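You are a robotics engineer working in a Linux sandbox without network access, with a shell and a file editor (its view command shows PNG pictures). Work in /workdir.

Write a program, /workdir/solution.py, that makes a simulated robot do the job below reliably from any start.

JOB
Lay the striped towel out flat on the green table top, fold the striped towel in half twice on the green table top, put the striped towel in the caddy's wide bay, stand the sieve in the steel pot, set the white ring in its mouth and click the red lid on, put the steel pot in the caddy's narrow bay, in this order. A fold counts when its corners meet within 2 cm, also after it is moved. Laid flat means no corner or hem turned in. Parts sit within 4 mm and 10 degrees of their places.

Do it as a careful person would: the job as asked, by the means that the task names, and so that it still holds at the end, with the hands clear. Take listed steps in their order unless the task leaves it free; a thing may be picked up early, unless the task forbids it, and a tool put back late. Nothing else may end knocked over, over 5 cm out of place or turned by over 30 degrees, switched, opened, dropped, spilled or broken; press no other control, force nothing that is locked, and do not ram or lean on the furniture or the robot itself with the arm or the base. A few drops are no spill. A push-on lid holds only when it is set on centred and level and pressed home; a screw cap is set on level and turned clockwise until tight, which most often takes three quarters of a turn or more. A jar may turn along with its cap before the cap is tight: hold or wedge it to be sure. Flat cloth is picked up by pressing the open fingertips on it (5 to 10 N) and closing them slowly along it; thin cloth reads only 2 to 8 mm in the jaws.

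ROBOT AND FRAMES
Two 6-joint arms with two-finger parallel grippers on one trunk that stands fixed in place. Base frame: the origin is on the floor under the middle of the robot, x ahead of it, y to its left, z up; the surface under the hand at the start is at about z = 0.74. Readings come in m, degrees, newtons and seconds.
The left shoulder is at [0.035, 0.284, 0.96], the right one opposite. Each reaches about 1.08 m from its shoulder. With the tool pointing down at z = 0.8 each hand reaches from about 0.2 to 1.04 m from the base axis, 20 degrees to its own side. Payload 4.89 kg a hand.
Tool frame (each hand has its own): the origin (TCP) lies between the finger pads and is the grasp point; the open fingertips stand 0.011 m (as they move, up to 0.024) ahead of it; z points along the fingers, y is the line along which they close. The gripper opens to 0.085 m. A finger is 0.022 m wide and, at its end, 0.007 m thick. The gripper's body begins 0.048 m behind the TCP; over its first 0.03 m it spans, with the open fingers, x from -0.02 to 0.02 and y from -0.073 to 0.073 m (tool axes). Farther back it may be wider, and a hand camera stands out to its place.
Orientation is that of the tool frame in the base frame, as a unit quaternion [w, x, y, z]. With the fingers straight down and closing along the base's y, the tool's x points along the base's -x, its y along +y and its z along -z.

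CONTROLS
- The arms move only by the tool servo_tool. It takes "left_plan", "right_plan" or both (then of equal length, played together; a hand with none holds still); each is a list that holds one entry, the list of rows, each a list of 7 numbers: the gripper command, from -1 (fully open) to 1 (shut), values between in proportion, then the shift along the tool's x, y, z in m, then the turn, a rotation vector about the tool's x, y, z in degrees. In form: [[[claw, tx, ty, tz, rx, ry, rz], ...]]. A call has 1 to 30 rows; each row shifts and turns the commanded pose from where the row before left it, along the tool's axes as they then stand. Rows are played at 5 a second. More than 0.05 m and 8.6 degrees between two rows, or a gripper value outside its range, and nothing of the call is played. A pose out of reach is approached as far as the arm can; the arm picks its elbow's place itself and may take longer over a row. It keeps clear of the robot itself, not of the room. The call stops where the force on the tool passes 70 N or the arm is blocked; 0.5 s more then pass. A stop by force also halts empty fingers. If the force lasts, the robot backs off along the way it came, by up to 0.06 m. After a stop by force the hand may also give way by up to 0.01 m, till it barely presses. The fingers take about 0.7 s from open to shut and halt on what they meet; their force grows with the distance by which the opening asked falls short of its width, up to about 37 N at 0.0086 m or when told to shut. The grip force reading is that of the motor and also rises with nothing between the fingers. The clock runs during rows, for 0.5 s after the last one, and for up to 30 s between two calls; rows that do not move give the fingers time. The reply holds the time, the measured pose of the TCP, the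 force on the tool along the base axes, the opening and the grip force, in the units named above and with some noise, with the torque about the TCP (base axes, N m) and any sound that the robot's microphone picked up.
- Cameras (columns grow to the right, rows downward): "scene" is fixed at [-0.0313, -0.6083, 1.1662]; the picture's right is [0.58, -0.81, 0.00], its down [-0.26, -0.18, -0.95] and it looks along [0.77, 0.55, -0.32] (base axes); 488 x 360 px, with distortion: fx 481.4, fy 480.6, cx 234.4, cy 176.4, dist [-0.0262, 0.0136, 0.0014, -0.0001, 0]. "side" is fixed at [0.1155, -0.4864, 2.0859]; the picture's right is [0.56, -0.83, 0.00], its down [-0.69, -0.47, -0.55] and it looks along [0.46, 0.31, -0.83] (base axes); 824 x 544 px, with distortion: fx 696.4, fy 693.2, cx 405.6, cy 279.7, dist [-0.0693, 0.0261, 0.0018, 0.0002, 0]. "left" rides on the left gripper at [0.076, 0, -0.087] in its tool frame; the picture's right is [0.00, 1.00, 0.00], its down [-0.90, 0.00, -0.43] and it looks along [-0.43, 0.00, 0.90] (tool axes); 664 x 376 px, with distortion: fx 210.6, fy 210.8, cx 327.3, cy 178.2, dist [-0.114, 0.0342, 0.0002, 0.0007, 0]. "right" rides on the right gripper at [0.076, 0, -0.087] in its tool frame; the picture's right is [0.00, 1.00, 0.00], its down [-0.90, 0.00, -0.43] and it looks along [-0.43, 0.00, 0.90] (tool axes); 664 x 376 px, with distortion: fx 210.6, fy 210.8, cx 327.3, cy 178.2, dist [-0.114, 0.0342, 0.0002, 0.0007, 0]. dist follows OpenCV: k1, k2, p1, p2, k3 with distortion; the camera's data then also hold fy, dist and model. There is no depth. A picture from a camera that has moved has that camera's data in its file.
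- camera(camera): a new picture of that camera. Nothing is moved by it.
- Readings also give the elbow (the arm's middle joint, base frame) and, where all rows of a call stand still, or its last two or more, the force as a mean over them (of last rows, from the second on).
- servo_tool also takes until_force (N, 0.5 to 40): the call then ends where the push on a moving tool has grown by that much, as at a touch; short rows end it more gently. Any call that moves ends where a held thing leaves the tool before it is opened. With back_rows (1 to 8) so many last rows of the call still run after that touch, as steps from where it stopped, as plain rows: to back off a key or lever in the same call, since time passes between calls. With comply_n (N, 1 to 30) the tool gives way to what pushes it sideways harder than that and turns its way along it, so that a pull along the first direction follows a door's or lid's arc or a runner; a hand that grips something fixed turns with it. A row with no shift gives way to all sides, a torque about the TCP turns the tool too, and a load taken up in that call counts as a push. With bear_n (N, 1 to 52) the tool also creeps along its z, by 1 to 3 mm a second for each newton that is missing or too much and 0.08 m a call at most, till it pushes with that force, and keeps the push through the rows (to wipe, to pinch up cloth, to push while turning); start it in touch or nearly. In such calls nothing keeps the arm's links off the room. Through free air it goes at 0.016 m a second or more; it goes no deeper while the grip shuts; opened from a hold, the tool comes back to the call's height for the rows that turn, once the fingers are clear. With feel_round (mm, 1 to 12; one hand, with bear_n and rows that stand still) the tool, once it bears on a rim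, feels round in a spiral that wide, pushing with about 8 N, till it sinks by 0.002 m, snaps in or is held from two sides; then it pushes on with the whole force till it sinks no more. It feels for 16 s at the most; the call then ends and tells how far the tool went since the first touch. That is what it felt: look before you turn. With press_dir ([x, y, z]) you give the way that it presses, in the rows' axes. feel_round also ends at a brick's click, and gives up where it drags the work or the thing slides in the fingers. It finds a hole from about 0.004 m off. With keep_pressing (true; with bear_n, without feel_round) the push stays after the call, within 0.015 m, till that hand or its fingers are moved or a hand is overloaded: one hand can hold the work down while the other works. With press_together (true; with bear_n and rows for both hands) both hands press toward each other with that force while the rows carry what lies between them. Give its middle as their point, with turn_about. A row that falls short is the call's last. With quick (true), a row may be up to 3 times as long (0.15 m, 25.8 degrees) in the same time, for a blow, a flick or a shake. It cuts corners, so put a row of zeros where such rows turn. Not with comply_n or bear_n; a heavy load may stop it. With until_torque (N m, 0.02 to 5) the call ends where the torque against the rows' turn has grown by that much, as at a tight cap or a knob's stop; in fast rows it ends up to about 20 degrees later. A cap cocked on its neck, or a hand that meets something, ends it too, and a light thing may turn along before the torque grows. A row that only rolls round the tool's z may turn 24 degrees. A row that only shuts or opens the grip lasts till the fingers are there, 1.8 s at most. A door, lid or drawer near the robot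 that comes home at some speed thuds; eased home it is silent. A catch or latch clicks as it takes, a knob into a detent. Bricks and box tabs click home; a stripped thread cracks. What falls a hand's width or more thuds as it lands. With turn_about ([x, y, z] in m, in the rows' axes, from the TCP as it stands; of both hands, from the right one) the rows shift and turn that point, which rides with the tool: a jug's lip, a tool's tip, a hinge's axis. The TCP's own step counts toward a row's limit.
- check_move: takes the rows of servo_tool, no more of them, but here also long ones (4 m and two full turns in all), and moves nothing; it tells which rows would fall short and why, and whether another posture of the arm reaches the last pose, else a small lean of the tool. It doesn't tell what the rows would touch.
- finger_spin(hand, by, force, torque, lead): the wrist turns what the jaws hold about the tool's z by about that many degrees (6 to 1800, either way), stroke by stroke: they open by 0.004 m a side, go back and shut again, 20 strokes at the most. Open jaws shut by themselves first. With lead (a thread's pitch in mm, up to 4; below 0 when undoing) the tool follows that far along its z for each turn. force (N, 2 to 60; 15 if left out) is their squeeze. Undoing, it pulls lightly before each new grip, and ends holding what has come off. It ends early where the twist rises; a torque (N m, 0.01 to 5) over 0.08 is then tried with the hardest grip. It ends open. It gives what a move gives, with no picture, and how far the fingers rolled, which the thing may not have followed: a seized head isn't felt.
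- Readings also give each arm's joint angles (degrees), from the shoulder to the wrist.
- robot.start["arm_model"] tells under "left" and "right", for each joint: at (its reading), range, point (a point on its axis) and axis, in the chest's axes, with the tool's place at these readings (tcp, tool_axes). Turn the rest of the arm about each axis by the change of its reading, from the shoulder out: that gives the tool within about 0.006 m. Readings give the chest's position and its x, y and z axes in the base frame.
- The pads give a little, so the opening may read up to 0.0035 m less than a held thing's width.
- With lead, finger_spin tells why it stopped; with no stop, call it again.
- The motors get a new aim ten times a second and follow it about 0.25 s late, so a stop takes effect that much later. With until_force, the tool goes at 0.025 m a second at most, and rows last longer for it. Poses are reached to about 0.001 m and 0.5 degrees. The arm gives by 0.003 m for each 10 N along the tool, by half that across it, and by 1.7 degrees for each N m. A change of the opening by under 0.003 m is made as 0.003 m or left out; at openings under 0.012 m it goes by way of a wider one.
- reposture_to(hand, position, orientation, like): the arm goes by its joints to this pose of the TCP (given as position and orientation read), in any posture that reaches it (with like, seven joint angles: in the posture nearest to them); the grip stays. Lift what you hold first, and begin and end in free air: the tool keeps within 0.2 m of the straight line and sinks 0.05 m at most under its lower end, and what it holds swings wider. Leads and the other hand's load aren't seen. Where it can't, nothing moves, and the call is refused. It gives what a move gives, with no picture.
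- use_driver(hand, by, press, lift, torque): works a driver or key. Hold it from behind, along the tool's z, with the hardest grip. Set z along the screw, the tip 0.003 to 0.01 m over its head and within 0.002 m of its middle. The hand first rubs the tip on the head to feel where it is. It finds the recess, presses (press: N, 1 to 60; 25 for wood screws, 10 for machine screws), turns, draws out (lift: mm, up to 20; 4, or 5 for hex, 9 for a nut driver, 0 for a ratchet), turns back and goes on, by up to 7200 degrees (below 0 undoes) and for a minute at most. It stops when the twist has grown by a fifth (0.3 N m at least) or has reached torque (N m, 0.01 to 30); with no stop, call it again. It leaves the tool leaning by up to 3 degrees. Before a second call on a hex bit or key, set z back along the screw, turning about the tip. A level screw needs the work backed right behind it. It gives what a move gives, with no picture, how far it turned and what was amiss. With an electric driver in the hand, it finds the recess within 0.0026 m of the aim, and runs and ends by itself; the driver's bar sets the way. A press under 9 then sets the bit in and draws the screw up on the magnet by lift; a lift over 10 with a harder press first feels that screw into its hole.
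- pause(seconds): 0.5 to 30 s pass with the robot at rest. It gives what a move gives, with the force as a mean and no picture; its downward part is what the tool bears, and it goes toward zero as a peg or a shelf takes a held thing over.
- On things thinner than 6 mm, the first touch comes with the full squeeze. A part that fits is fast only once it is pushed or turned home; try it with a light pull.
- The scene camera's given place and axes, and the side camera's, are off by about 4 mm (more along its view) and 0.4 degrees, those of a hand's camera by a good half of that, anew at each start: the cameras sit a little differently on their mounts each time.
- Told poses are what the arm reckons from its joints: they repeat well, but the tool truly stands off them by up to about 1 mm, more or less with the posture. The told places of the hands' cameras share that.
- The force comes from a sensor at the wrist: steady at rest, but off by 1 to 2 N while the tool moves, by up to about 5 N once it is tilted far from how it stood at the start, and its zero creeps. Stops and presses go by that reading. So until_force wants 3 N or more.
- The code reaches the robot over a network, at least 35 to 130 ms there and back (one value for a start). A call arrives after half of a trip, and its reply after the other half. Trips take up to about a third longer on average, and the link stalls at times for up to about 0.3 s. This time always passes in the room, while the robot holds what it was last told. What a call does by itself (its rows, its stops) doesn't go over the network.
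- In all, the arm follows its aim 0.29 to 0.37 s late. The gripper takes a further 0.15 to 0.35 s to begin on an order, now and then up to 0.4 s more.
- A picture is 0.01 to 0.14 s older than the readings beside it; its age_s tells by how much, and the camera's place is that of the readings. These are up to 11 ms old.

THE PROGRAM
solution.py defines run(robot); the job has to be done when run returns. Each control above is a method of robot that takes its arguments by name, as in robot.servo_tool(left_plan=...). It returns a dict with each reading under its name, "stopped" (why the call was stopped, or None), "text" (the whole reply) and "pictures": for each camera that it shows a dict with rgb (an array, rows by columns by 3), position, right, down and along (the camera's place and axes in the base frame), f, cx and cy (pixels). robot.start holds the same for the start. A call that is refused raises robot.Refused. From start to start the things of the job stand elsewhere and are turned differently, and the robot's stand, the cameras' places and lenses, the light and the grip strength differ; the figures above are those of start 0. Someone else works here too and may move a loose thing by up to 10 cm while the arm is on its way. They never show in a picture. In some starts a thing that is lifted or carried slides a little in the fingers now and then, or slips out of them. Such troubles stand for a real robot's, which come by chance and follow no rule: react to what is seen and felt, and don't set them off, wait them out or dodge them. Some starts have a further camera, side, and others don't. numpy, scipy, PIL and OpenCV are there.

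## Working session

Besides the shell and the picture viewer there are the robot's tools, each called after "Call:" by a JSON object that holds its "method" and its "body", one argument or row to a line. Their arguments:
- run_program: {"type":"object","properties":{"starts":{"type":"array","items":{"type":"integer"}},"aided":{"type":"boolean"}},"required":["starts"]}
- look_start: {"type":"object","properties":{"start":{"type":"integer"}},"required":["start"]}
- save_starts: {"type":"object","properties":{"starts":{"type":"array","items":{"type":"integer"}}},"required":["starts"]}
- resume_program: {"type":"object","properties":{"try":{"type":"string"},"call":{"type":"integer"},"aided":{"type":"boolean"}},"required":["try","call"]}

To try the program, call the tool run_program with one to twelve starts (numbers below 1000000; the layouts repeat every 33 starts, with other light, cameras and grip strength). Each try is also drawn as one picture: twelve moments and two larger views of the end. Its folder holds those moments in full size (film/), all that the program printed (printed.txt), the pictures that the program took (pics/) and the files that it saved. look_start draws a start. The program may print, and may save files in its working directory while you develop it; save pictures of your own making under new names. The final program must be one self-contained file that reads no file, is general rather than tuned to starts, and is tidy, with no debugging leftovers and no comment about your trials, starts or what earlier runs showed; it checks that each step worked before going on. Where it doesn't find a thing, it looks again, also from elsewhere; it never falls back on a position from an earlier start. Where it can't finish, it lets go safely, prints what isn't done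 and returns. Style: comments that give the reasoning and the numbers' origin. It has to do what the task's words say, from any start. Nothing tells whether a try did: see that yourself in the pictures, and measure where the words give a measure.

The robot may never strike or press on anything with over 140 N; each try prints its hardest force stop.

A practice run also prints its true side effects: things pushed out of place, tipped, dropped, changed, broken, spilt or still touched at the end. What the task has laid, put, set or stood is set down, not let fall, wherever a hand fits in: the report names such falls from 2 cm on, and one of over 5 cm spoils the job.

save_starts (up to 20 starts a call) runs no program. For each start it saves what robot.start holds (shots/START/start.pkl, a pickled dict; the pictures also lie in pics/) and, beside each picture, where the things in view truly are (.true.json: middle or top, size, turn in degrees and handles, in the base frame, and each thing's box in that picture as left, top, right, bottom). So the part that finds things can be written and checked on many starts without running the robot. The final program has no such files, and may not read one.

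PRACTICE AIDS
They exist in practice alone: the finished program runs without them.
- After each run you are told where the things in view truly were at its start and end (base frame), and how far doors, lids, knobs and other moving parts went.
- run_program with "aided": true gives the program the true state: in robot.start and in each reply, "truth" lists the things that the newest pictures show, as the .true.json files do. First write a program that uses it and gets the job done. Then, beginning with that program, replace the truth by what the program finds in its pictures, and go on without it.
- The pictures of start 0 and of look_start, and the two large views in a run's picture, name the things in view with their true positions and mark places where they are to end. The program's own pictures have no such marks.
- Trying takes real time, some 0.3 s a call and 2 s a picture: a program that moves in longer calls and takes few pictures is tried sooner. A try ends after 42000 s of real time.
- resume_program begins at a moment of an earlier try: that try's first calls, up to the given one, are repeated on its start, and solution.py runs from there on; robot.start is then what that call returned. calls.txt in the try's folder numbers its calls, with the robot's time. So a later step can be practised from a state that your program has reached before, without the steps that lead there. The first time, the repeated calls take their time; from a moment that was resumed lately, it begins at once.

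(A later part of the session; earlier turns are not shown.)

```bash
cd /workdir && ls dev src runs | head -150 && wc -l src/* dev/final_038.py
```

```text
dev:
base0.py
base1.py
bay.py
build.py
calib.py
calib2.py
chk.py
corn.py
crop.py
d_towel_019.py
d_towel_020.py
d_towel_023.py
d_towel_024.py
d_towel_025.py
d_towel_026.py
d_towel_027.py
d_towel_033.py
d_towel_037.py
dbg_trials_026.py
e1.py
e2.py
e3.py
e4.py
e5.py
e6.py
e7.py
f1.py
f1b.py
f2.py
f2b.py
fake.py
fake2.py
final_038.py
fingers.py
fingers2.py
flat2.pkl
flat2.py
flatstat.py
grabs.py
hangs.py
hems.py
inbay.py
ir.py
kin.py
l.sh
lane.py
lastlay.py
lowview.py
m.png
m2.png
mont.py
offs.py
offs2.py
old_d_towel.py
p1.py
p2.py
p5.py
pick.py
pick2.py
pick3.py
ps.sh
r1.py
r2.py
s.sh
seq.py
stage.py
story.py
t1.py
t2.py
t3.py
t4.py
track.py
track2.py
trials.py
util.py
x1.py
x2.py

runs:
003_start0
004_start0
004_start10
004_start18
004_start2
004_start5
004_start8
005_start0
005_start1
005_start10
005_start16
005_start18
005_start2
005_start22
005_start26
005_start3
005_start31
005_start5
005_start8
006_start0
006_start7
007_start0
007_start1
007_start18
007_start2
008_start0
008_start1
008_start18
009_start0
009_start18
010_start0
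010_start18
011_start0
011_start18
012_start1
012_start10
012_start16
012_start2
012_start22
012_start26
012_start3
012_start5
013_start104
013_start105
013_start107
013_start108
013_start111
013_start112
013_start113
013_start114
013_start119
013_start2
014_start16
015_start16
016_start16
017_start16
018_start16
019_start0
019_start1
019_start10
019_start16
019_start18
019_start2
019_start22
019_start26
019_start3
019_start31
019_start5
019_start8
020_start1
   155 src/a_geom.py
   111 src/b_move.py
   367 src/c_see.py
   773 src/d_towel.py
   134 src/e_parts_see.py
   272 src/f_parts.py
    25 src/y_main.py
    78 src/z_debug.py
  1772 dev/final_038.py
  3687 total
```

```bash
cd /workdir && cat src/f_parts.py src/y_main.py src/z_debug.py
```

```text
# ----------------------------------------------------------------------------------------------
# Putting the pot together, with the right hand
# ----------------------------------------------------------------------------------------------

EYE_HEIGHT = 0.18       # of the camera over what it measures; the held sieve then clears the pot by 3 cm

# Where each part's foot is once it is in place, over the pot's own foot: the sieve on the pot's floor,
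# the ring with its skirt in the mouth, the lid over the ring.
SEAT = {SIEVE: 0.004, RING: 0.05, LID: 0.047}


class PotJob:
    def __init__(self, arms):
        self.arms = arms
        self.bias = np.zeros(2)         # the camera's error, along the tool's x and y
        self.seen_at = {}
        self.caddy = None
        self.top = POT                  # the uppermost part of the pot as far as it is built
        self.picture = self.load = None
        self.offset = self.sunk = 0.0
        self.snapped = False

    def go(self, *way, **options):
        whole = self.arms.move({"right": list(way)}, **options)
        self.snapped |= any(word in self.arms.heard() for word in ("snap", "click"))
        return whole

    def yaw(self):
        return 45 + wrap(bearing(self.arms.aim["right"][1][:, 1]) - 135)

    def foot(self, part):
        return TABLE_Z + (SEAT.get(part, 0) if part is self.top else 0)

    # ---- looking

    def look_down(self, xy, z, yaw, opening=None):
        """A picture with the camera right over xy at height z."""
        p, axes = carry_pose("right", (xy[0], min(xy[1], RIGHT_HANDS_SIDE), z) - hand_axes(yaw) @ EYE, yaw)
        now = self.arms.aim["right"][0]
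        rise = [To(at(now, min(p[2], TABLE_Z + 0.14)))] if now[2] < min(p[2], TABLE_Z + 0.14) - 0.01 else []
        self.go(*rise, To(p, axes, opening), To(), quick=not self.load)
        self.picture = self.arms.picture("right")
        return self.picture

    def find_caddy(self):
        """The caddy, seen from just inside its near wall: from there its outline is its rim alone."""
        guesses = [self.caddy] if self.caddy else [Caddy(self.arms.robot.start["pictures"][h]) for h in HANDS[::-1]]
        places = [c.centre for c in guesses if c.found] + [(0.85, y) for y in (-0.25, 0.0)]
        for xy in places:
            for z in (1.12, 1.15):
                caddy = Caddy(self.look_down(np.array(xy) - [0.1, 0], z, 0, OPEN))
                if not caddy.found:
                    break
                self.caddy = caddy
                if caddy.whole and dist(caddy.centre, self.picture["position"][:2]) < 0.18:
                    return caddy
                xy = caddy.centre
        raise Trouble("the caddy wasn't found")

    def locate(self, part, yaw=None):
        """The part's middle, measured from right above it; it is searched for if it isn't where it was."""
        foot, yaw = self.foot(part), np.clip(self.yaw(), -90, 90) if yaw is None else yaw
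        lookouts = [(0.68, -0.22), (0.7, -0.02), (0.66, -0.35), (0.8, -0.2), (0.78, 0.15)]
        xy = self.seen_at.get(part)
        for _ in range(12):
            if xy is not None:
                picture = self.look_down(xy, foot + part.face + EYE_HEIGHT, yaw)
            elif lookouts:
                picture = self.look_down(lookouts.pop(0), TABLE_Z + 0.32, 0)
            else:
                break
            close, xy = xy is not None, spot(picture, part, foot)
            if close and xy is not None and dist(xy, picture["position"][:2]) < 0.012:
                self.seen_at[part] = centre(picture, part, xy, foot) - hand_axes(yaw)[:2, :2] @ self.bias
                dbg_part(part, self.seen_at[part])  #DBG
                return self.seen_at[part]
            if not close:
                for other in (SIEVE, RING, LID, POT):
                    place = spot(picture, other, self.foot(other))
                    self.seen_at[other] = self.seen_at.get(other) if place is None else place
        raise Trouble(f"the {part.name} wasn't found standing on the table")

    def calibrate(self):
        """The camera sits some 2 mm off its stated place. That error turns with the hand, so half the
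        difference between two opposite looks at the pot gives it."""
        for _ in range(3):
            places = [self.locate(POT, yaw) for yaw in (-90, 90)]
            if dist(*places) < 0.016:
                self.bias = hand_axes(90)[:2, :2].T @ (places[1] - places[0]) / 2
                self.seen_at[POT] = np.mean(places, 0)
                log('bias', self.bias)  #DBG
                return
        raise Trouble("the pot didn't stay where it was seen")

    def clear_yaw(self, part, xy):
        """The closing line that keeps the fingers' links (6.5 cm to each side) clear of the neighbours."""
        things = [(p, 0) for p in self.caddy.rim()]
        for other in (SIEVE, RING, LID, POT):
            place = spot(self.picture, other, self.foot(other))
            if place is not None and dist(place, xy) > 0.03:
                things.append((place, other.radius))

        def room(yaw):
            line = xy + np.outer(np.linspace(-0.055, 0.055, 12), heading(yaw + 90))
            gap = min(np.linalg.norm(line - p, axis=1).min() - r for p, r in things)
            return min(gap, 0.035) - 2e-5 * abs(yaw - self.yaw())

        return max(range(-90, 91, 10), key=room)

    # ---- handling

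    def grip_height(self, part, foot):
        return foot + part.height - part.bite + tip_length(part.width)

    def height(self):
        return self.arms.pose("right")[0][2]

    def holds(self, part):
        """The pads give, so the opening reads up to 3.5 mm under the width."""
        return -0.005 < self.arms.width("right") - part.width < 0.002

    def home_in(self, xy, z):
        """Takes out what the rows' rounding has left; the arm doesn't answer to less than 0.6 mm."""
        miss = at(xy, z) - self.arms.pose("right")[0]
        if np.abs(miss[:2]).max() > 0.0006:
            self.go(To(self.arms.aim["right"][0] + 0.8 * miss))

    def lower(self, z):
        """Goes straight down to z or to the first touch; True if there was no touch."""
        return self.go(To(self.arms.aim["right"][0] + (z - self.height()) * UP), until_force=4)

    def release(self, part):
        self.load = None
        # Inside the pot's 43 mm mouth the fingers have room to open by 5 mm.
        self.go(To(opening=part.width + (0.005 if part is SIEVE else 0.012)))
        self.go(To(at(self.arms.aim["right"][0], max(self.height() + 0.03, TABLE_Z + 0.11)), rows=3))

    def pick(self, part):
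        xy = self.locate(part)
        axes, z = hand_axes(self.clear_yaw(part, xy)), self.grip_height(part, self.foot(part))
        above = z + part.bite + 0.007
        self.go(To(at(xy, max(z + 0.06, TABLE_Z + 0.11)), axes, part.width + 0.016), To(at(xy, above), rows=2), To())
        self.home_in(xy, above)
        if self.lower(z):
            self.go(To(opening=part.width + 0.003), To(opening=0), To())
            if self.holds(part):
                # The jaws centre the part along their closing line; across it, it stays where it was.
                p, axes = self.arms.pose("right")
                self.load, self.offset = part, (xy - p[:2]) @ axes[:2, 0]
                self.sunk = z - p[2]
                return True
        self.release(part)
        return False

    def put_back(self, part):
        """Stands the held part where it was taken from."""
        xy, z = self.seen_at[part], self.grip_height(part, self.foot(part))
        self.go(To(at(self.arms.aim["right"][0], TABLE_Z + 0.15)), To(at(xy, TABLE_Z + 0.15)), To(at(xy, z + 0.02)))
        self.lower(z - 0.015)
        self.release(part)

    def let_go(self):
        if self.load:
            self.put_back(self.load)

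    def set_on(self, part):
        """Lowers the held part onto the pot; True if it has gone down to its seat."""
        xy = self.locate(self.top)
        if not self.holds(part):
            return False
        xy = xy - self.offset * self.arms.aim["right"][1][:2, 0]
        seat = self.grip_height(part, TABLE_Z + SEAT[part]) - self.sunk
        above = self.grip_height(part, self.foot(self.top) + self.top.height + 0.005)
        self.go(To(at(xy, above + 0.015)), To(at(xy, above), rows=2), To())
        self.home_in(xy, above)
        if part is SIEVE:
            # The fingers thicken 7 mm above their tips and would jam in the mouth, so they stop 4 mm
            # inside it, and the sieve settles the last 6 mm by itself.
            self.lower(seat + 0.006)
            log('gap', part.name, self.height() - seat)  #DBG
            return self.holds(part) and self.height() - seat < 0.01
        self.lower(seat - 0.004)
        log('gap', part.name, self.height() - seat)  #DBG
        # The play is under half a millimetre, so the way in is mostly found by feel; the lid has to
        # find it twice, over the ring and over the pot's rim.
        for _ in range(3):
            if self.holds(part) and 0.004 < self.height() - seat < 0.02:
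                self.go(To(rows=5), bear_n=8, feel_round=3)
                log('gap felt', part.name, self.height() - seat)  #DBG
        return self.holds(part) and self.height() - seat < 0.004

    def press(self, newtons):
        """Bears down, then takes back the arm's give of 0.3 mm for each newton."""
        self.go(To(rows=6), bear_n=newtons)
        self.go(To(self.arms.aim["right"][0] + 0.0003 * newtons * UP))

    def touch_top(self, opening, newtons):
        """Presses the fingertips on the uppermost part; gives how far it stands over its seat."""
        xy = self.seen_at[self.top]
        z = self.foot(self.top) + self.top.height + tip_length(opening)
        self.go(To(at(xy, z + 0.04), opening=opening), To(rows=4), To(at(xy, z + 0.012)))
        self.lower(z - 0.004)
        self.press(newtons)
        proud = self.height() - z
        log('proud', self.top.name, proud)  #DBG
        self.go(To(at(xy, z + 0.04)))
        return proud

    def fit(self, part, under):
        """Takes a part to its seat on the part under it, and checks it there."""
        for _ in range(6):
            if self.load is not part and not self.pick(part):
                continue
            self.top, self.snapped = under, False
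            if not self.set_on(part):
                self.put_back(part) if self.holds(part) else self.release(part)
                continue
            if part is LID:
                # It begins to slide in the jaws at about 30 N; more is given with the fingertips.
                self.press(22)
            self.release(part)
            if part is SIEVE:
                xy = self.locate(POT)
                knob = Map(self.picture, TABLE_Z + SEAT[SIEVE] + SIEVE.height, around(xy, 0.006), 0.0005)
                log('knob', (knob.warm > 0.27).mean())  #DBG
                if (knob.warm > 0.27).mean() > 0.3:
                    return
                continue
            self.top, self.seen_at[part] = part, self.seen_at[under]
            self.locate(part)
            # Opened by 32 mm, the fingertips stand on the ring's flange.
            if part is RING and self.touch_top(0.032, 8) < 0.002:
                return
            if part is LID and (self.snapped or self.touch_top(0, 50) < 0.002):
                return
        raise Trouble(f"the {part.name} isn't seated")

    def assemble(self):
        self.find_caddy()
        self.calibrate()
        for part, under in ((SIEVE, POT), (RING, POT), (LID, RING)):
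            self.fit(part, under)
            dbg_parts(self.arms)  #DBG

    def stow(self):
        """Lifts the pot by its lid, which also tries the lid, and stands it in the narrow bay."""
        foot = TABLE_Z + CADDY_FLOOR + SEAT[LID]
        for _ in range(4):
            caddy = self.find_caddy()
            if not self.pick(LID):
                continue
            floor = self.grip_height(LID, foot) - self.sunk
            xy, clear = caddy.narrow_bay - hand_axes(0)[:2, :2] @ self.bias, floor + CADDY_RIM + 0.01
            self.go(To(at(self.arms.aim["right"][0], clear), rows=3), To(at(xy, clear), rows=8), To())
            if not self.holds(LID):
                self.release(LID)
                continue
            if self.lower(floor - 0.006):
                # Nothing has met the floor, so the lid has come off by itself.
                self.seen_at[RING] = self.seen_at[LID]
                self.fit(LID, RING)
                continue
            log('floor', self.height() - floor)  #DBG
            if self.height() > floor + 0.012:
                self.put_back(LID)
                continue
            self.release(LID)
            place = spot(self.look_down(xy, foot + LID.face + EYE_HEIGHT, self.yaw()), LID, foot)
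            dbg_parts(self.arms)  #DBG
            if place is not None and abs((place - xy) @ caddy.narrow_side) < 0.015:
                return
        raise Trouble("the pot isn't in the narrow bay")
# ----------------------------------------------------------------------------------------------
# The job
# ----------------------------------------------------------------------------------------------

def run(robot):
    VAR.update(variant())  #DBG
    arms = Arms(robot)
    pot = PotJob(arms)
    towel = TowelJob(arms, pot.find_caddy)
    steps = [("folding the towel and putting it in the wide bay", towel.do, towel.put_down),
             ("putting the pot together", pot.assemble, pot.let_go),
             ("putting the pot in the narrow bay", pot.stow, pot.let_go)]
    for done, (_, step, let_go) in enumerate(steps):
        try:
            step()
        except (Trouble, robot.Refused) as trouble:
            print(f"Stopped, as {trouble}. Not done:", "; ".join(name for name, *_ in steps[done:]))
            log('TROUBLE', trouble)  #DBG
            arms.aim_at_readings()
            let_go()
            break
    else:
        print("The job is done.")
        log('DONE')  #DBG
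    towel.park(*HANDS)
def draw_towel(t, corners=(), label='', marks=(), box=(0.58,1.14,-0.14,0.58), k=1.0):
    v=t.view; im=v.rgb[:,:,::-1].copy(); im[~v.seen]//=3
    im=cv2.resize(im,None,fx=k,fy=k,interpolation=cv2.INTER_CUBIC)
    P=lambda xy:(int(round(((xy[1]-v.origin[1])/v.cell+.5)*k-.5)),int(round(((xy[0]-v.origin[0])/v.cell+.5)*k-.5)))
    if t.found:
        cv2.polylines(im,[np.array([P(p) for p in t.rim])],True,(255,0,255),1)
        for c in corners:
            cv2.line(im,P(c.xy),P(c.xy+0.03*c.short),(0,0,255),1); cv2.line(im,P(c.xy),P(c.xy+0.05*c.long),(0,255,255),1)
            cv2.putText(im,f'{c.score:.2f}',P(c.xy-0.02*c.inward-[0,0.02]),0,0.35,(0,0,0),1)
    for m in marks: cv2.circle(im,P(m),3,(0,0,255),1)
    a=P((box[0],box[2])); b=P((box[1],box[3])); im=im[max(a[1],0):b[1],max(a[0],0):b[0]].copy()
    cv2.putText(im,label,(3,12),0,0.4,(0,0,0),3); cv2.putText(im,label,(3,12),0,0.4,(0,255,255),1)
    return im


import time as _time, os as _os, json as _json
np.set_printoptions(precision=4, suppress=True, linewidth=200)
_DBG = {'n': 0, 't': 0.0, 'k': 0, 'quiet': False}
RESUME = False
VAR = {}
def log(*a):
    if _DBG['quiet']: return
    with open('log.txt', 'a') as f:
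        print(*[np.round(x, 4).tolist() if isinstance(x, (np.ndarray, np.floating, float)) else x for x in a], file=f)
def dbg_call(arms, what, hands):
    r = arms.reply; _DBG['n'] += 1
    extra = [l for l in r['text'].split('\n') if not l.startswith(('left_', 'right_', 'chest', 'time_s')) and 'joints allow' not in l]
    log(f"[{_DBG['n']}] t={r['time_s']} +{r['time_s']-_DBG['t']:.1f} {what}", *[f"| {h[0]} {r[h+'_position']} e={np.round(1000*(arms.pose(h)[0]-arms.aim[h][0]),1).tolist()} F={np.round(arms.force(h),1).tolist()} w={r[h+'_gripper_width']}" for h in hands], *(['!!', r['stopped']] if r['stopped'] else []), *extra)
    _DBG['t'] = r['time_s']
    if r['time_s'] > VAR.get('limit', 1e9): VAR['limit'] = 1e9; raise Trouble('dev time limit')
def dbg_picture(camera, r):
    _DBG['n'] += 1; log(f"[{_DBG['n']}] cam {camera}")
    _DBG['truth'] = {x['name']: x for x in r.get('truth', [])}
    for x in r.get('truth', []):
        if 'towel' in x['name'] and not _DBG.get('notowel'):
            c = np.array(x['own_corners']); d = lambda i, j: round(1000*dist(c[i], c[j]))
            log('   TRUE', c, 'open', x['lies_open'], 'top', x['top_z'], 'd01,23,03,12,02,13', [d(0,1), d(2,3), d(0,3), d(1,2), d(0,2), d(1,3)])
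def dbg_truth(arms):
    if 'truth' in arms.robot.start: arms.picture('left')
def dbg_towel(t, name=''):
    _DBG['k'] += 1
    tr = _DBG.get('truth', {}).get('striped towel')
    cv2.imwrite(f"v{_DBG['n']:03d}.png", draw_towel(t, t.corners() if t.found else (), f"{_DBG['n']} {t.area/0.108:.2f}" if t.found else '', marks=tr['own_corners'] if tr else (), k=1.5))
_PN = {'sieve': 'brass sieve', 'ring': 'splash ring', 'lid': 'washer lid', 'pot': 'steel pot'}
def dbg_part(part, xy):
    t = _DBG.get('truth', {}).get(_PN[part.name])
    if t: log('   PART', part.name, 'err mm', np.round(1000*(xy - t['centre'][:2]), 1))
def dbg_parts(arms):
    if 'truth' not in arms.robot.start: return
    arms.picture('right')
    for k, n in _PN.items():
        t = _DBG['truth'].get(n)
        if t: log('   TRUE', k, t['centre'], t['tilt'], t['foot_top_z'])
def dbg_pics(arms, cams):
    for c in cams:
        try: arms.picture(c)
        except Exception as e: log('nocam', c)
def dbg_corner(view, cloth, guess, corner, bare):
    tr = _DBG.get('truth', {}).get('striped towel')
    im = view.rgb[:, :, ::-1].copy(); k = 2
    im = cv2.resize(im, None, fx=k, fy=k, interpolation=cv2.INTER_CUBIC)
    P = lambda xy: (int(round(((xy[1]-view.origin[1])/view.cell+.5)*k-.5)), int(round(((xy[0]-view.origin[0])/view.cell+.5)*k-.5)))
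    cv2.polylines(im, [np.array([P(p) for p in view.place(outline(cloth))])], True, (255, 0, 255), 1)
    cv2.circle(im, P(corner), 5, (0, 255, 255), 1)
    err = ''
    if tr:
        for c in tr['own_corners']: cv2.circle(im, P(c), 3, (0, 0, 255), 1)
        err = np.round(1000*min((corner - c[:2] for c in tr['own_corners']), key=np.linalg.norm))
    log('   corner', corner, 'vs guess', np.round(1000*(corner-guess)), 'vs true', err, 'bare', bare)
    cv2.imwrite(f"c{_DBG['n']:03d}.png", im)
def variant():
    import fcntl
    try:
        with open('/tmp/ctr','r+') as f:
            fcntl.flock(f,fcntl.LOCK_EX); v=int(f.read()); f.seek(0); f.write(str(v+1))
        out=_json.load(open('/tmp/var.json')); out=out[v%len(out)]
    except Exception: out={}
    log(out); return out
```

```bash
cd /workdir && sed -n 1,420p src/d_towel.py
```

```text
# ----------------------------------------------------------------------------------------------
# Handling the towel
# ----------------------------------------------------------------------------------------------

INSET = 0.018       # from the corner along the hem, so that the 22 mm finger is wholly on the cloth
LAYER = 0.002       # the towel's thickness
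PRESSED = 0.0007    # and what is left of that under a fingertip or in the jaws
OVERHANG = {1: 0.019, 2: 0.0205, 4: 0.0235}     # over the table's edge, by layers; 0.04 would hang straight down
LEAST_GRIP = {1: 0.001, 2: 0.0021, 4: 0.0033}   # a little under what the jaws read on that many layers
GAP = 0.005         # between the table's edge and the fingertips that take the overhang
ABOVE = 0.012       # the fingertips' height over the cloth when they let a hem go
RIGHT_HANDS_REACH = 0.24    # the y up to which the right arm keeps 7 cm from the parked left one
TIME_FOR_TOWEL = 1500       # seconds, after which it isn't begun again; one pass takes about 250
AHEAD = np.array([1.0, 0.0])
PARKED = {"left": To((0.6, 0.42, 1.02), DOWN, OPEN), "right": To((0.62, -0.25, 1.02), DOWN, OPEN)}


def tip_pose(xy, height, axes, opening=0.0):
    """The pose at which the fingertips' middle is over xy, and their lowest edge `height` over the table."""
    below = 0.011 * abs(axes[2, 0]) + (opening / 2 + 0.007) * abs(axes[2, 1])
    return at(xy, TABLE_Z + height + below) - tip_length(opening) * axes[:, 2], axes


def table_lean(hand, places, yaw):
    """The least lean about the closing line that brings the fingertips to the places, or None. A lean
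    that lowers the hand's camera is kept to 22 degrees, which leaves it 7 cm up, clear of the caddy."""
    for lean in sorted(range(-44, 23, 2), key=abs):
        if all(reaches(hand, *tip_pose(xy, 0.01, hand_axes(yaw, lean))) for xy in places):
            return lean
    return None


def low_pose(hand, xy, height, yaw, opening=0.0):
    """Fingertips level, `height` over xy, and as upright as the reach allows."""
    p, axes = tip_pose(xy, height, hand_axes(yaw, table_lean(hand, [xy], yaw) or 0))
    return tip_pose(xy, height, within_reach(hand, p, axes), opening)


def hem_pose(hand, xy, height, lean, pointing, side):
    """For holding a hem by its faces: the fingers lean toward `pointing` (at 90 degrees they are level)
    and close in that same upright plane. `side` puts the camera on the right (1) or on the left (-1).
    A lean back toward the robot is given up as far as the reach demands."""
    while True:
        axes = hand_axes(bearing(pointing) + 90 * side, lean, bearing(pointing))
        p = at(xy, TABLE_Z + height) - tip_length(0) * axes[:, 2]
        if lean >= 30 or reaches(hand, p, axes):
            return p, within_reach(hand, p, axes)
        lean += 1


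class Hold:
    """Where a hand takes a near hem by its faces: `inset` in from the right (side 1) or left (-1) corner."""

    def __init__(self, hand, side, inset):
        self.hand, self.side, self.inset = hand, side, inset


class Pinch:
    """A place to pinch cloth. The inner finger comes down at `anchor` and stays there, so that the
    rest of the towel isn't pulled; the other comes down further along `outward` and sweeps in."""

    def __init__(self, hand, anchor, outward, opening, slack=45):
        self.hand, self.anchor, self.opening = hand, np.asarray(anchor, float), opening
        self.level = 0.0        # of what the cloth lies on, over the table
        # Of the two yaws that close along `outward`, first the one with the camera away from the other hand.
        ahead = radial(hand, anchor) + (20 if hand == "right" else -20)
        square = ahead + wrap(bearing(outward) - 90 - ahead, 180)
        away = square + wrap(radial(hand, anchor) - square, 180)
        # Where reach is short, the closing line is turned so that the lean is away from the shoulder.
        yaws = [square + np.sign(away - square) * min(given, abs(away - square)) for given in range(0, slack + 1, 5)]
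        yaws = [y for yaw in yaws for y in (yaw, yaw - 180 * np.sign(yaw - ahead))]
        # The last joint ends 175 degrees from the arm's heading.
        for self.yaw in [y for y in yaws if abs(y - arm_heading(hand, anchor)) < 165]:
            side = heading(self.yaw + 90)
            self.outward = side if side @ outward > 0 else -side
            self.lean = table_lean(hand, [self.anchor, self.anchor + self.outward * opening / 2], self.yaw)
            if self.lean is not None:
                break

    def possible(self):
        return self.lean is not None

    def ready(self):
        """The pose with the open fingertips just over the cloth."""
        axes = hand_axes(self.yaw, self.lean)
        return tip_pose(self.anchor + self.outward * self.opening / 2, self.level + 0.005, axes, self.opening)


def hem_pinch(hand, place, outward, bite):
    """A pinch that takes `bite` of the hem at `place`; the outer finger starts just off the cloth."""
    return Pinch(hand, place - bite * outward, outward, bite + 0.006)


def hem_pinches(ends, bite=0.034):
    """Pinches for both hands at the left and the right end of a long hem."""
    left, right = ends
    along = unit(left.xy - right.xy)
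    outward = -across(along) * np.sign(across(along) @ (left.short + right.short))
    return [hem_pinch(h, c.xy - s * along * (INSET if c.score else INSET + 0.005), outward, bite)
            for h, c, s in zip(HANDS, ends, (1, -1))]


def corner_pinch(hand, corner):
    """A pinch that straddles a corner 2.2 cm in from its tip, where it is as wide as the jaws."""
    centre, side = corner.xy + 0.022 * corner.inward, across(corner.inward)
    side = side * np.sign(side @ heading(radial(hand, centre)))
    pinch = Pinch(hand, centre, side, 0.044, slack=90)
    pinch.anchor = centre - pinch.outward * pinch.opening / 2
    return pinch


LONG_HEM = [Hold("left", -1, INSET), Hold("right", 1, INSET)]


def facing(hand, yaw, direction, wanted):
    """The yaw that turns a direction in the held cloth as wanted, as far as the wrist comfortably goes."""
    ahead = 20 if hand == "right" else -10
    return ahead + np.clip(wrap(yaw + bearing(wanted) - bearing(direction) - ahead), -125, 125)


class TowelJob:
    def __init__(self, arms, find_caddy):
        self.arms, self.find_caddy = arms, find_caddy
        self.front = self.right = self.left = None      # the free part of the table
        self.middle = None                              # where the towel is laid out
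        self.mount_errors = {}
        self.pinched = True         # whether the towel was last held by a pinch
        self.further = 0.0          # how much further than usual a hem is drawn over the edge
        self.bite = None            # how deep the hem that was taken there lies in the jaws

    def travel(self, ways):
        """Moves empty hands; those that are low first rise over the tallest thing on the table."""
        clear = TABLE_Z + 0.13
        now = {h: self.arms.aim[h][0] for h in ways}
        if any(p[2] < clear - 0.01 for p in now.values()):
            ways = {h: [To(at(now[h], max(now[h][2], clear)))] + way for h, way in ways.items()}
        if self.arms.move(ways, quick=True):
            return True
        # Arms that have come too near each other stay locked until the upper one moves off by itself.
        upper = max(HANDS, key=lambda h: self.arms.aim[h][0][2])
        if "other arm" in self.arms.reply["text"] and not self.holding(upper):
            self.arms.move({upper: [PARKED[upper]]})
        return False

    def park(self, *hands):
        away = [h for h in hands if dist(self.arms.aim[h][0], PARKED[h].p) > 0.01 or self.arms.opening[h] < OPEN]
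        if away:
            self.travel({h: [PARKED[h]] for h in away})

    # ---- looking

    def view(self, near, hand="left", height=1.05, park=True, layers=1):
        """A map from above. It is clear of the fingers from 0.19 behind `near` to 0.18 ahead of it."""
        ways = {h: [PARKED[h]] for h in HANDS if h != hand and park}
        self.travel({hand: [To(*view_pose(hand, near, height), OPEN), To()], **ways})
        return Map(self.arms.picture(hand), TABLE_Z + layers * LAYER)

    def close_up(self, hand):
        """A picture with the camera's place corrected. The hand's first one has to show its empty jaws shut."""
        picture = self.arms.picture(hand)
        if hand not in self.mount_errors:
            self.mount_errors[hand] = mount_error(picture)
            log('mount', hand, self.mount_errors[hand])  #DBG
        return {**picture, "position": picture["position"] + self.mount_errors[hand] @ [picture["right"], picture["down"]]}

    def look(self, near, height=1.05, layers=1):
        """The towel as seen from above, from higher up or elsewhere if it isn't wholly in view."""
        lookouts = [(0.8, 0.25), (0.85, -0.15), (0.9, 0.1)]
        for attempt in range(5):
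            hand = "right" if near[1] < 0 else "left"
            towel = Towel(self.view(near, hand, height + 0.03 * attempt, layers=layers))
            dbg_towel(towel)  #DBG
            if towel.found and (towel.whole or attempt >= 3):
                self.park("right")
                return towel
            if towel.found:
                near = (towel.rim.min(0) + towel.rim.max(0)) / 2
                near[0] = min(near[0] - 0.02 * attempt, 0.92)
            elif lookouts:
                near = lookouts.pop(0)
        raise Trouble("the towel wasn't found on the table")

    def survey(self):
        """Finds the towel, the table's front edge and the free stretch between the other things."""
        seen = [Towel(Map(self.arms.robot.start["pictures"][h])) for h in HANDS]
        near = max((t for t in seen if t.found), key=lambda t: t.area, default=None)
        near = np.array([0.85, 0.2]) if near is None else near.centre
        towel = self.look(np.array([min(near[0] - 0.06, 0.86), near[1]]))
        things = towel.view.xy[sum(blobs(towel.obstacles, 0.0004 / towel.view.cell ** 2), np.zeros_like(towel.mask))]
        self.front = self.view((0.78, towel.centre[1]), height=1.0, layers=0).front_edge(towel.centre[1])
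        ys = things[(things[:, 0] > self.front + 0.02) & (things[:, 0] < self.front + 0.4), 1]
        self.right = max(ys[ys < towel.centre[1]], default=towel.centre[1] - 0.3)
        self.left = min(ys[ys > towel.centre[1]], default=towel.centre[1] + 0.3)
        # The right hand is the one short of reach, so the towel goes only 6 cm clear of that side.
        self.middle = np.array([self.front + 0.035 + TOWEL_SHORT / 2, self.right + 0.065 + TOWEL_LONG / 2])
        log('survey', self.front, self.right, self.left, self.middle)  #DBG
        return towel

    # ---- taking hold and letting go

    def hover(self, *pinches):
        ways = {}
        for pinch in pinches:
            p, axes = pinch.ready()
            ways[pinch.hand] = [To(p - 0.05 * axes[:, 2] + 0.015 * UP, axes, pinch.opening), To()]
        return self.travel(ways)

    def pinch(self, *pinches):
        """From hovering, presses the open fingertips on the cloth and closes them along it. True if
        every hand then holds cloth; if not, all have let go."""
        arms, down, shut = self.arms, {}, {}
        for pinch in pinches:
            p, axes = pinch.ready()
            down[pinch.hand] = [To(p + 0.012 * UP, axes, rows=2), To(p)]
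            p = p - 0.004 * UP
            sweep = pinch.opening / 2 * at(pinch.outward, 0)
            # The gripper follows about a row later than the arm, so it is sent off a row earlier.
            shut[pinch.hand] = [To(p), To(), To(opening=0.8 * pinch.opening), To(p - 0.8 * sweep, opening=0, rows=4),
                                To(p - sweep), To(rows=2)]
        hands, self.pinched = list(down), True
        if arms.move(down):
            arms.move(shut, bear_n=7)
            if any(arms.width(h) > 0.012 for h in hands):
                arms.pause()
            if self.holding(*hands):
                return True
        arms.move({h: [To(arms.aim[h][0] + 0.012 * UP), To(opening=0.04), To(),
                       To(arms.aim[h][0] + 0.06 * UP, rows=2)] for h in hands})
        return False

    def holding(self, *hands):
        """Cloth reads 2 to 8 mm in the jaws (a small loop less), empty jaws 0."""
        return all(0.0005 < self.arms.width(h) < 0.02 and self.arms.opening[h] == 0 for h in hands)

    def let_go(self, outward, length):
        """Opens a little and draws the jaws outward, so that the inner finger lays the held end over."""
        ways = {}
        for hand, direction in outward.items():
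            p = self.arms.aim[hand][0] + length * at(direction, 0)
            ways[hand] = [To(opening=0.022), To(), To(p, rows=4), To(p + 0.05 * UP, rows=2)]
        self.arms.move(ways)

    # ---- spreading

    def yaw(self, hand):
        return tilt_and_yaw(hand, *self.arms.aim[hand])[1]

    def trail(self, hand, yaw):
        """Lifts the towel till it hangs free from one hand, then lowers it toward the left, so that
        its lowest corners trail behind. True if the hand still holds it."""
        arms, x, y = self.arms, self.front + 0.14, self.right + 0.11
        length = 0.42 if hand == "left" else max(0, RIGHT_HANDS_REACH - y)
        top = np.hypot(TOWEL_LONG, TOWEL_SHORT) + 0.04
        now = arms.aim[hand][0]
        # The way up is over the middle, so that a towel that slips falls on itself and not on the parts.
        way = [To(at(now, max(now[2], TABLE_Z + 0.13))),
               To(*carry_pose(hand, (x, y + 0.11, max(now[2], TABLE_Z + 0.36)), yaw))]
        for part, height in ((0, top), (0.24, top - 0.08), (0.57, top - 0.2), (1, top - 0.36)):
            way.append(To(*carry_pose(hand, (x, y + part * length, TABLE_Z + height), yaw), rows=4))
        arms.move({hand: way})
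        return self.holding(hand)

    def put_down(self, trailing=False):
        """With one hand or none left on the towel, it is laid along the table and let go."""
        arms = self.arms
        held = [h for h in HANDS if self.holding(h)]
        held = held[:1]
        self.travel({h: [To(opening=0.04), PARKED[h]] for h in HANDS if h not in held})
        for hand in held:
            if trailing or self.trail(hand, np.clip(self.yaw(hand), -90, 90)):
                xy = np.array([self.front + 0.14, np.clip(arms.aim[hand][0][1], self.right + 0.1, self.left - 0.1)])
                arms.move({hand: [To(*low_pose(hand, xy, 0.04, self.yaw(hand)), rows=4)]})
                self.let_go({hand: AHEAD}, 0.0)

    def hang_and_trail(self, corner):
        """Lifts the towel by one corner and trails it. The right hand takes a corner of the trailing
        end, the one on the same long hem if it shows, and both lay the towel out."""
        arms = self.arms
        first = corner_pinch("left", corner)
        if not (self.hover(first) and self.pinch(first)):
            return
        yaw = facing("left", first.yaw, corner.inward, (0, -1))
        if not self.trail("left", yaw):
            return self.put_down()
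        end = Towel(self.view((self.front + 0.17, self.right + 0.19), "right", 1.0, park=False))
        dbg_towel(end)  #DBG
        if not end.found:
            return self.put_down(trailing=True)
        held = arms.aim["left"][0][:2]
        tip = end.tip(end.rim[end.rim[:, 1].argmin()])
        corners = [c for c in end.corners() if c.score > 0.4 and c.xy[1] < tip.xy[1] + 0.14]
        on_hem = [c for c in corners if c.xy[1] > tip.xy[1] + 0.035 and unit(held - c.xy) @ c.long > 0.8]
        choice = on_hem + [c for c in corners if c.xy[1] < tip.xy[1] + 0.035] + [tip]
        # The hands keep 22 cm apart, and both fingers have to come down on the table.
        pinches = [corner_pinch("right", c) for c in choice if c.xy[1] < held[1] - 0.22 and c.xy[0] > self.front + 0.01]
        second = next((p for p in pinches if p.possible()), None)
        log('trail', [(c.xy.round(3).tolist(), round(float(c.score), 2)) for c in choice], 'on_hem', len(on_hem), second and (second.yaw, second.lean))  #DBG
        if not (second and self.hover(second) and self.pinch(second) and self.holding("left")):
            return self.put_down(trailing=True)
        self.lay({"left": yaw, "right": second.yaw}, min(dist(arms.aim["left"][0], arms.aim["right"][0]) - 0.03, 0.42))

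    def lay(self, yaws, span, bite=0.034, stretch=True):
        """Lifts the towel clear with both hands, pulls it taut between them, lets it hang in front of
        the table and draws it back on over the edge, which combs out what has curled in."""
        arms, end = self.arms, self.middle[0] + TOWEL_SHORT / 2 - bite - 0.45 * ABOVE

        def both(x, height, rows=1):
            places = {h: np.array([x, self.middle[1] + s * span / 2]) for h, s in zip(HANDS, (1, -1))}
            return {h: To(*low_pose(h, places[h], height, yaws[h]), rows=rows) for h in HANDS}

        def play(*stations, **options):
            return arms.move({h: [s[h] for s in stations] for h in HANDS}, **options)

        rise = {h: To(arms.aim[h][0] + max(0, TABLE_Z + 0.12 - arms.aim[h][0][2]) * UP) for h in HANDS}
        if not (play(rise, both(self.front + 0.1, 0.3, 5)) and self.holding(*HANDS)):
            return self.put_down()
        if stretch:
            span = 0.45
            play(both(self.front + 0.1, 0.3), until_force=3)
            # A hem gives about 4 mm for each newton; all but a little of that is handed back.
            pull = (arms.force("right")[1] - arms.force("left")[1]) / 2
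            tips = [arms.aim[h][0] + tip_length(0) * arms.aim[h][1][:, 2] for h in HANDS]
            span = tips[0][1] - tips[1][1] - 0.004 * max(0, pull - 0.7)
            log('span', span, pull)  #DBG
        if not self.holding(*HANDS):
            return self.put_down()
        # Held closer together than a long hem's ends, it would hang too deep to come back on in full.
        out = [both(self.front - 0.07, 0.26), both(self.front - 0.06, 0.1, 4)] if span > 0.32 else [both(self.front + 0.05, 0.42)]
        back = [both(end - 0.11, 0.09, 7), both(end - 0.04, 0.04, 3), both(end, ABOVE, 3)]
        if not (play(*out, *back) and self.holding(*HANDS)):
            return self.put_down()
        self.let_go({h: AHEAD for h in HANDS}, bite + 0.45 * ABOVE)

    def lay_by_faces(self, left, right, inward):
        """Takes the near hem by its faces and lays the towel out from it. False if it wasn't touched."""
        log('hem', 'faces', left, right)  #DBG
        places = self.take_at_edge(LONG_HEM, [left, right], TOWEL_SHORT * inward, 1)
        if places:
            self.pinched = False
            self.arms.move({k.hand: self.lift(k, p, AHEAD, 0.2) for k, p in zip(LONG_HEM, places)})
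            self.lay({"left": -90, "right": 90}, dist(*places), self.bite, stretch=False)
        return places is not None

    def lay_by_hem(self, ends):
        """Takes the two ends of a long hem and lays the towel out from it."""
        left, right = ends
        # Two clean corners a full hem apart need no stretching.
        clean = min(c.score for c in ends) > 0.45 and dist(left.xy, right.xy) > TOWEL_LONG - 0.005
        inward = unit(left.short + right.short)
        if clean and inward[0] > 0.95 and self.in_lane(left.xy, right.xy) and self.lay_by_faces(left.xy, right.xy, inward):
            return
        pinches = hem_pinches(ends)
        log('hem', clean, [(c.xy.round(3).tolist(), round(float(c.score), 2)) for c in ends], [(round(p.yaw), p.lean) for p in pinches])  #DBG
        if all(p.possible() for p in pinches) and self.hover(*pinches) and self.pinch(*pinches):
            swing = 90 - bearing(left.xy - right.xy)
            self.lay({p.hand: p.yaw + swing for p in pinches}, dist(pinches[0].anchor, pinches[1].anchor), stretch=not clean)

    def in_lane(self, left, right):
        """Whether hands at these two places keep clear of the other things on the table."""
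        return self.right + 0.015 < right[1] and left[1] < self.left - 0.015

    def fetch(self, towel):
        """Brings the towel back from the caddy or from among the parts. It is pinched where it is
        widest, at a height that is found by touch, and lifted straight up until it hangs free."""
        arms = self.arms
        depth = cv2.distanceTransform(towel.mask.astype(np.uint8), cv2.DIST_L2, 3)
        widest = towel.view.xy[depth > 0.9 * depth.max()]
        centre = widest[np.linalg.norm(widest - towel.centre, axis=1).argmin()]
        side = across(heading(radial("right", centre)))
        pinch = Pinch("right", centre - 0.022 * side, side, 0.044)
        if not pinch.possible():
            raise Trouble("the towel lies out of reach")
        pinch.level = 0.03
        self.park("left")
        self.hover(pinch)
        p = pinch.ready()[0]
        arms.move({"right": [To(p + 0.04 * UP), To(p - 0.04 * UP)]}, until_force=3)
        pinch.level += arms.pose("right")[0][2] - p[2] + 0.005
        log('fetch', centre, pinch.level)  #DBG
        if self.pinch(pinch):
            arms.move({"right": [To(*carry_pose("right", at(arms.aim["right"][0], TABLE_Z + 0.48), pinch.yaw))]})
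            self.put_down()

    def start_afresh(self, towel):
        """Hangs the towel by a corner and lays it down again; gives it as it then lies."""
        corners = [c for c in towel.corners() + towel.tips()
                   if c.xy[0] > self.front + 0.02 and c.xy[1] > self.right and corner_pinch("left", c).possible()]
        if corners:
            log('hang', corners[0].xy, corners[0].score)  #DBG
            self.hang_and_trail(corners[0])
        else:
            self.fetch(towel)
        return self.look(self.middle)

    def iron(self, corner, outward):
        """Presses the shut fingertips on the cloth 7 cm in from a corner and opens them toward it. The
        inner finger holds the towel while the outer one lays over what has curled up there."""
        arms, hand = self.arms, "left" if corner[1] > self.middle[1] else "right"
        sweep = Pinch(hand, corner - 0.068 * outward, outward, 0.07)
        if not sweep.possible():
            return
        # Pressing alike, the outer finger would take the towel along. Rolled so, it ends 1.5 mm higher.
        axes = turn(at(across(sweep.outward), 0), -1.2) @ hand_axes(sweep.yaw, sweep.lean)

        def station(opening, height, rows, asked):
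            return To(*tip_pose(sweep.anchor + sweep.outward * opening / 2, height, axes, opening), asked, rows)

        if self.travel({hand: [station(0, 0.06, 1, 0), To()], **{h: [PARKED[h]] for h in HANDS if h != hand}}):
            arms.move({hand: [station(0, 0.02, 2, 0), station(0, 0.005, 2, 0)]})
            # The gripper follows about a row later than the arm, so it is sent off a row earlier.
            way = [station(w, -0.001, 1, min(w + 0.01, 0.07)) for w in np.linspace(0, 0.07, 8)]
            arms.move({hand: [station(0, -0.001, 1, 0), To(rows=2)] + way + [To(rows=2)]}, bear_n=7)
            dbg_pics(arms, [hand])  #DBG
            arms.move({hand: [station(0.07, 0.015, 1, 0.07), station(0.07, 0.06, 1, 0.07)]})

    def laid_out(self, towel):
        """Whether the towel is flat, with a long hem to the table's edge and clear of the other things."""
        near_right, near_left = towel.frame()[:2]
        return towel.shaped(1) and near_left[1] - near_right[1] > 0.95 * TOWEL_LONG and self.in_lane(near_left, near_right)
```

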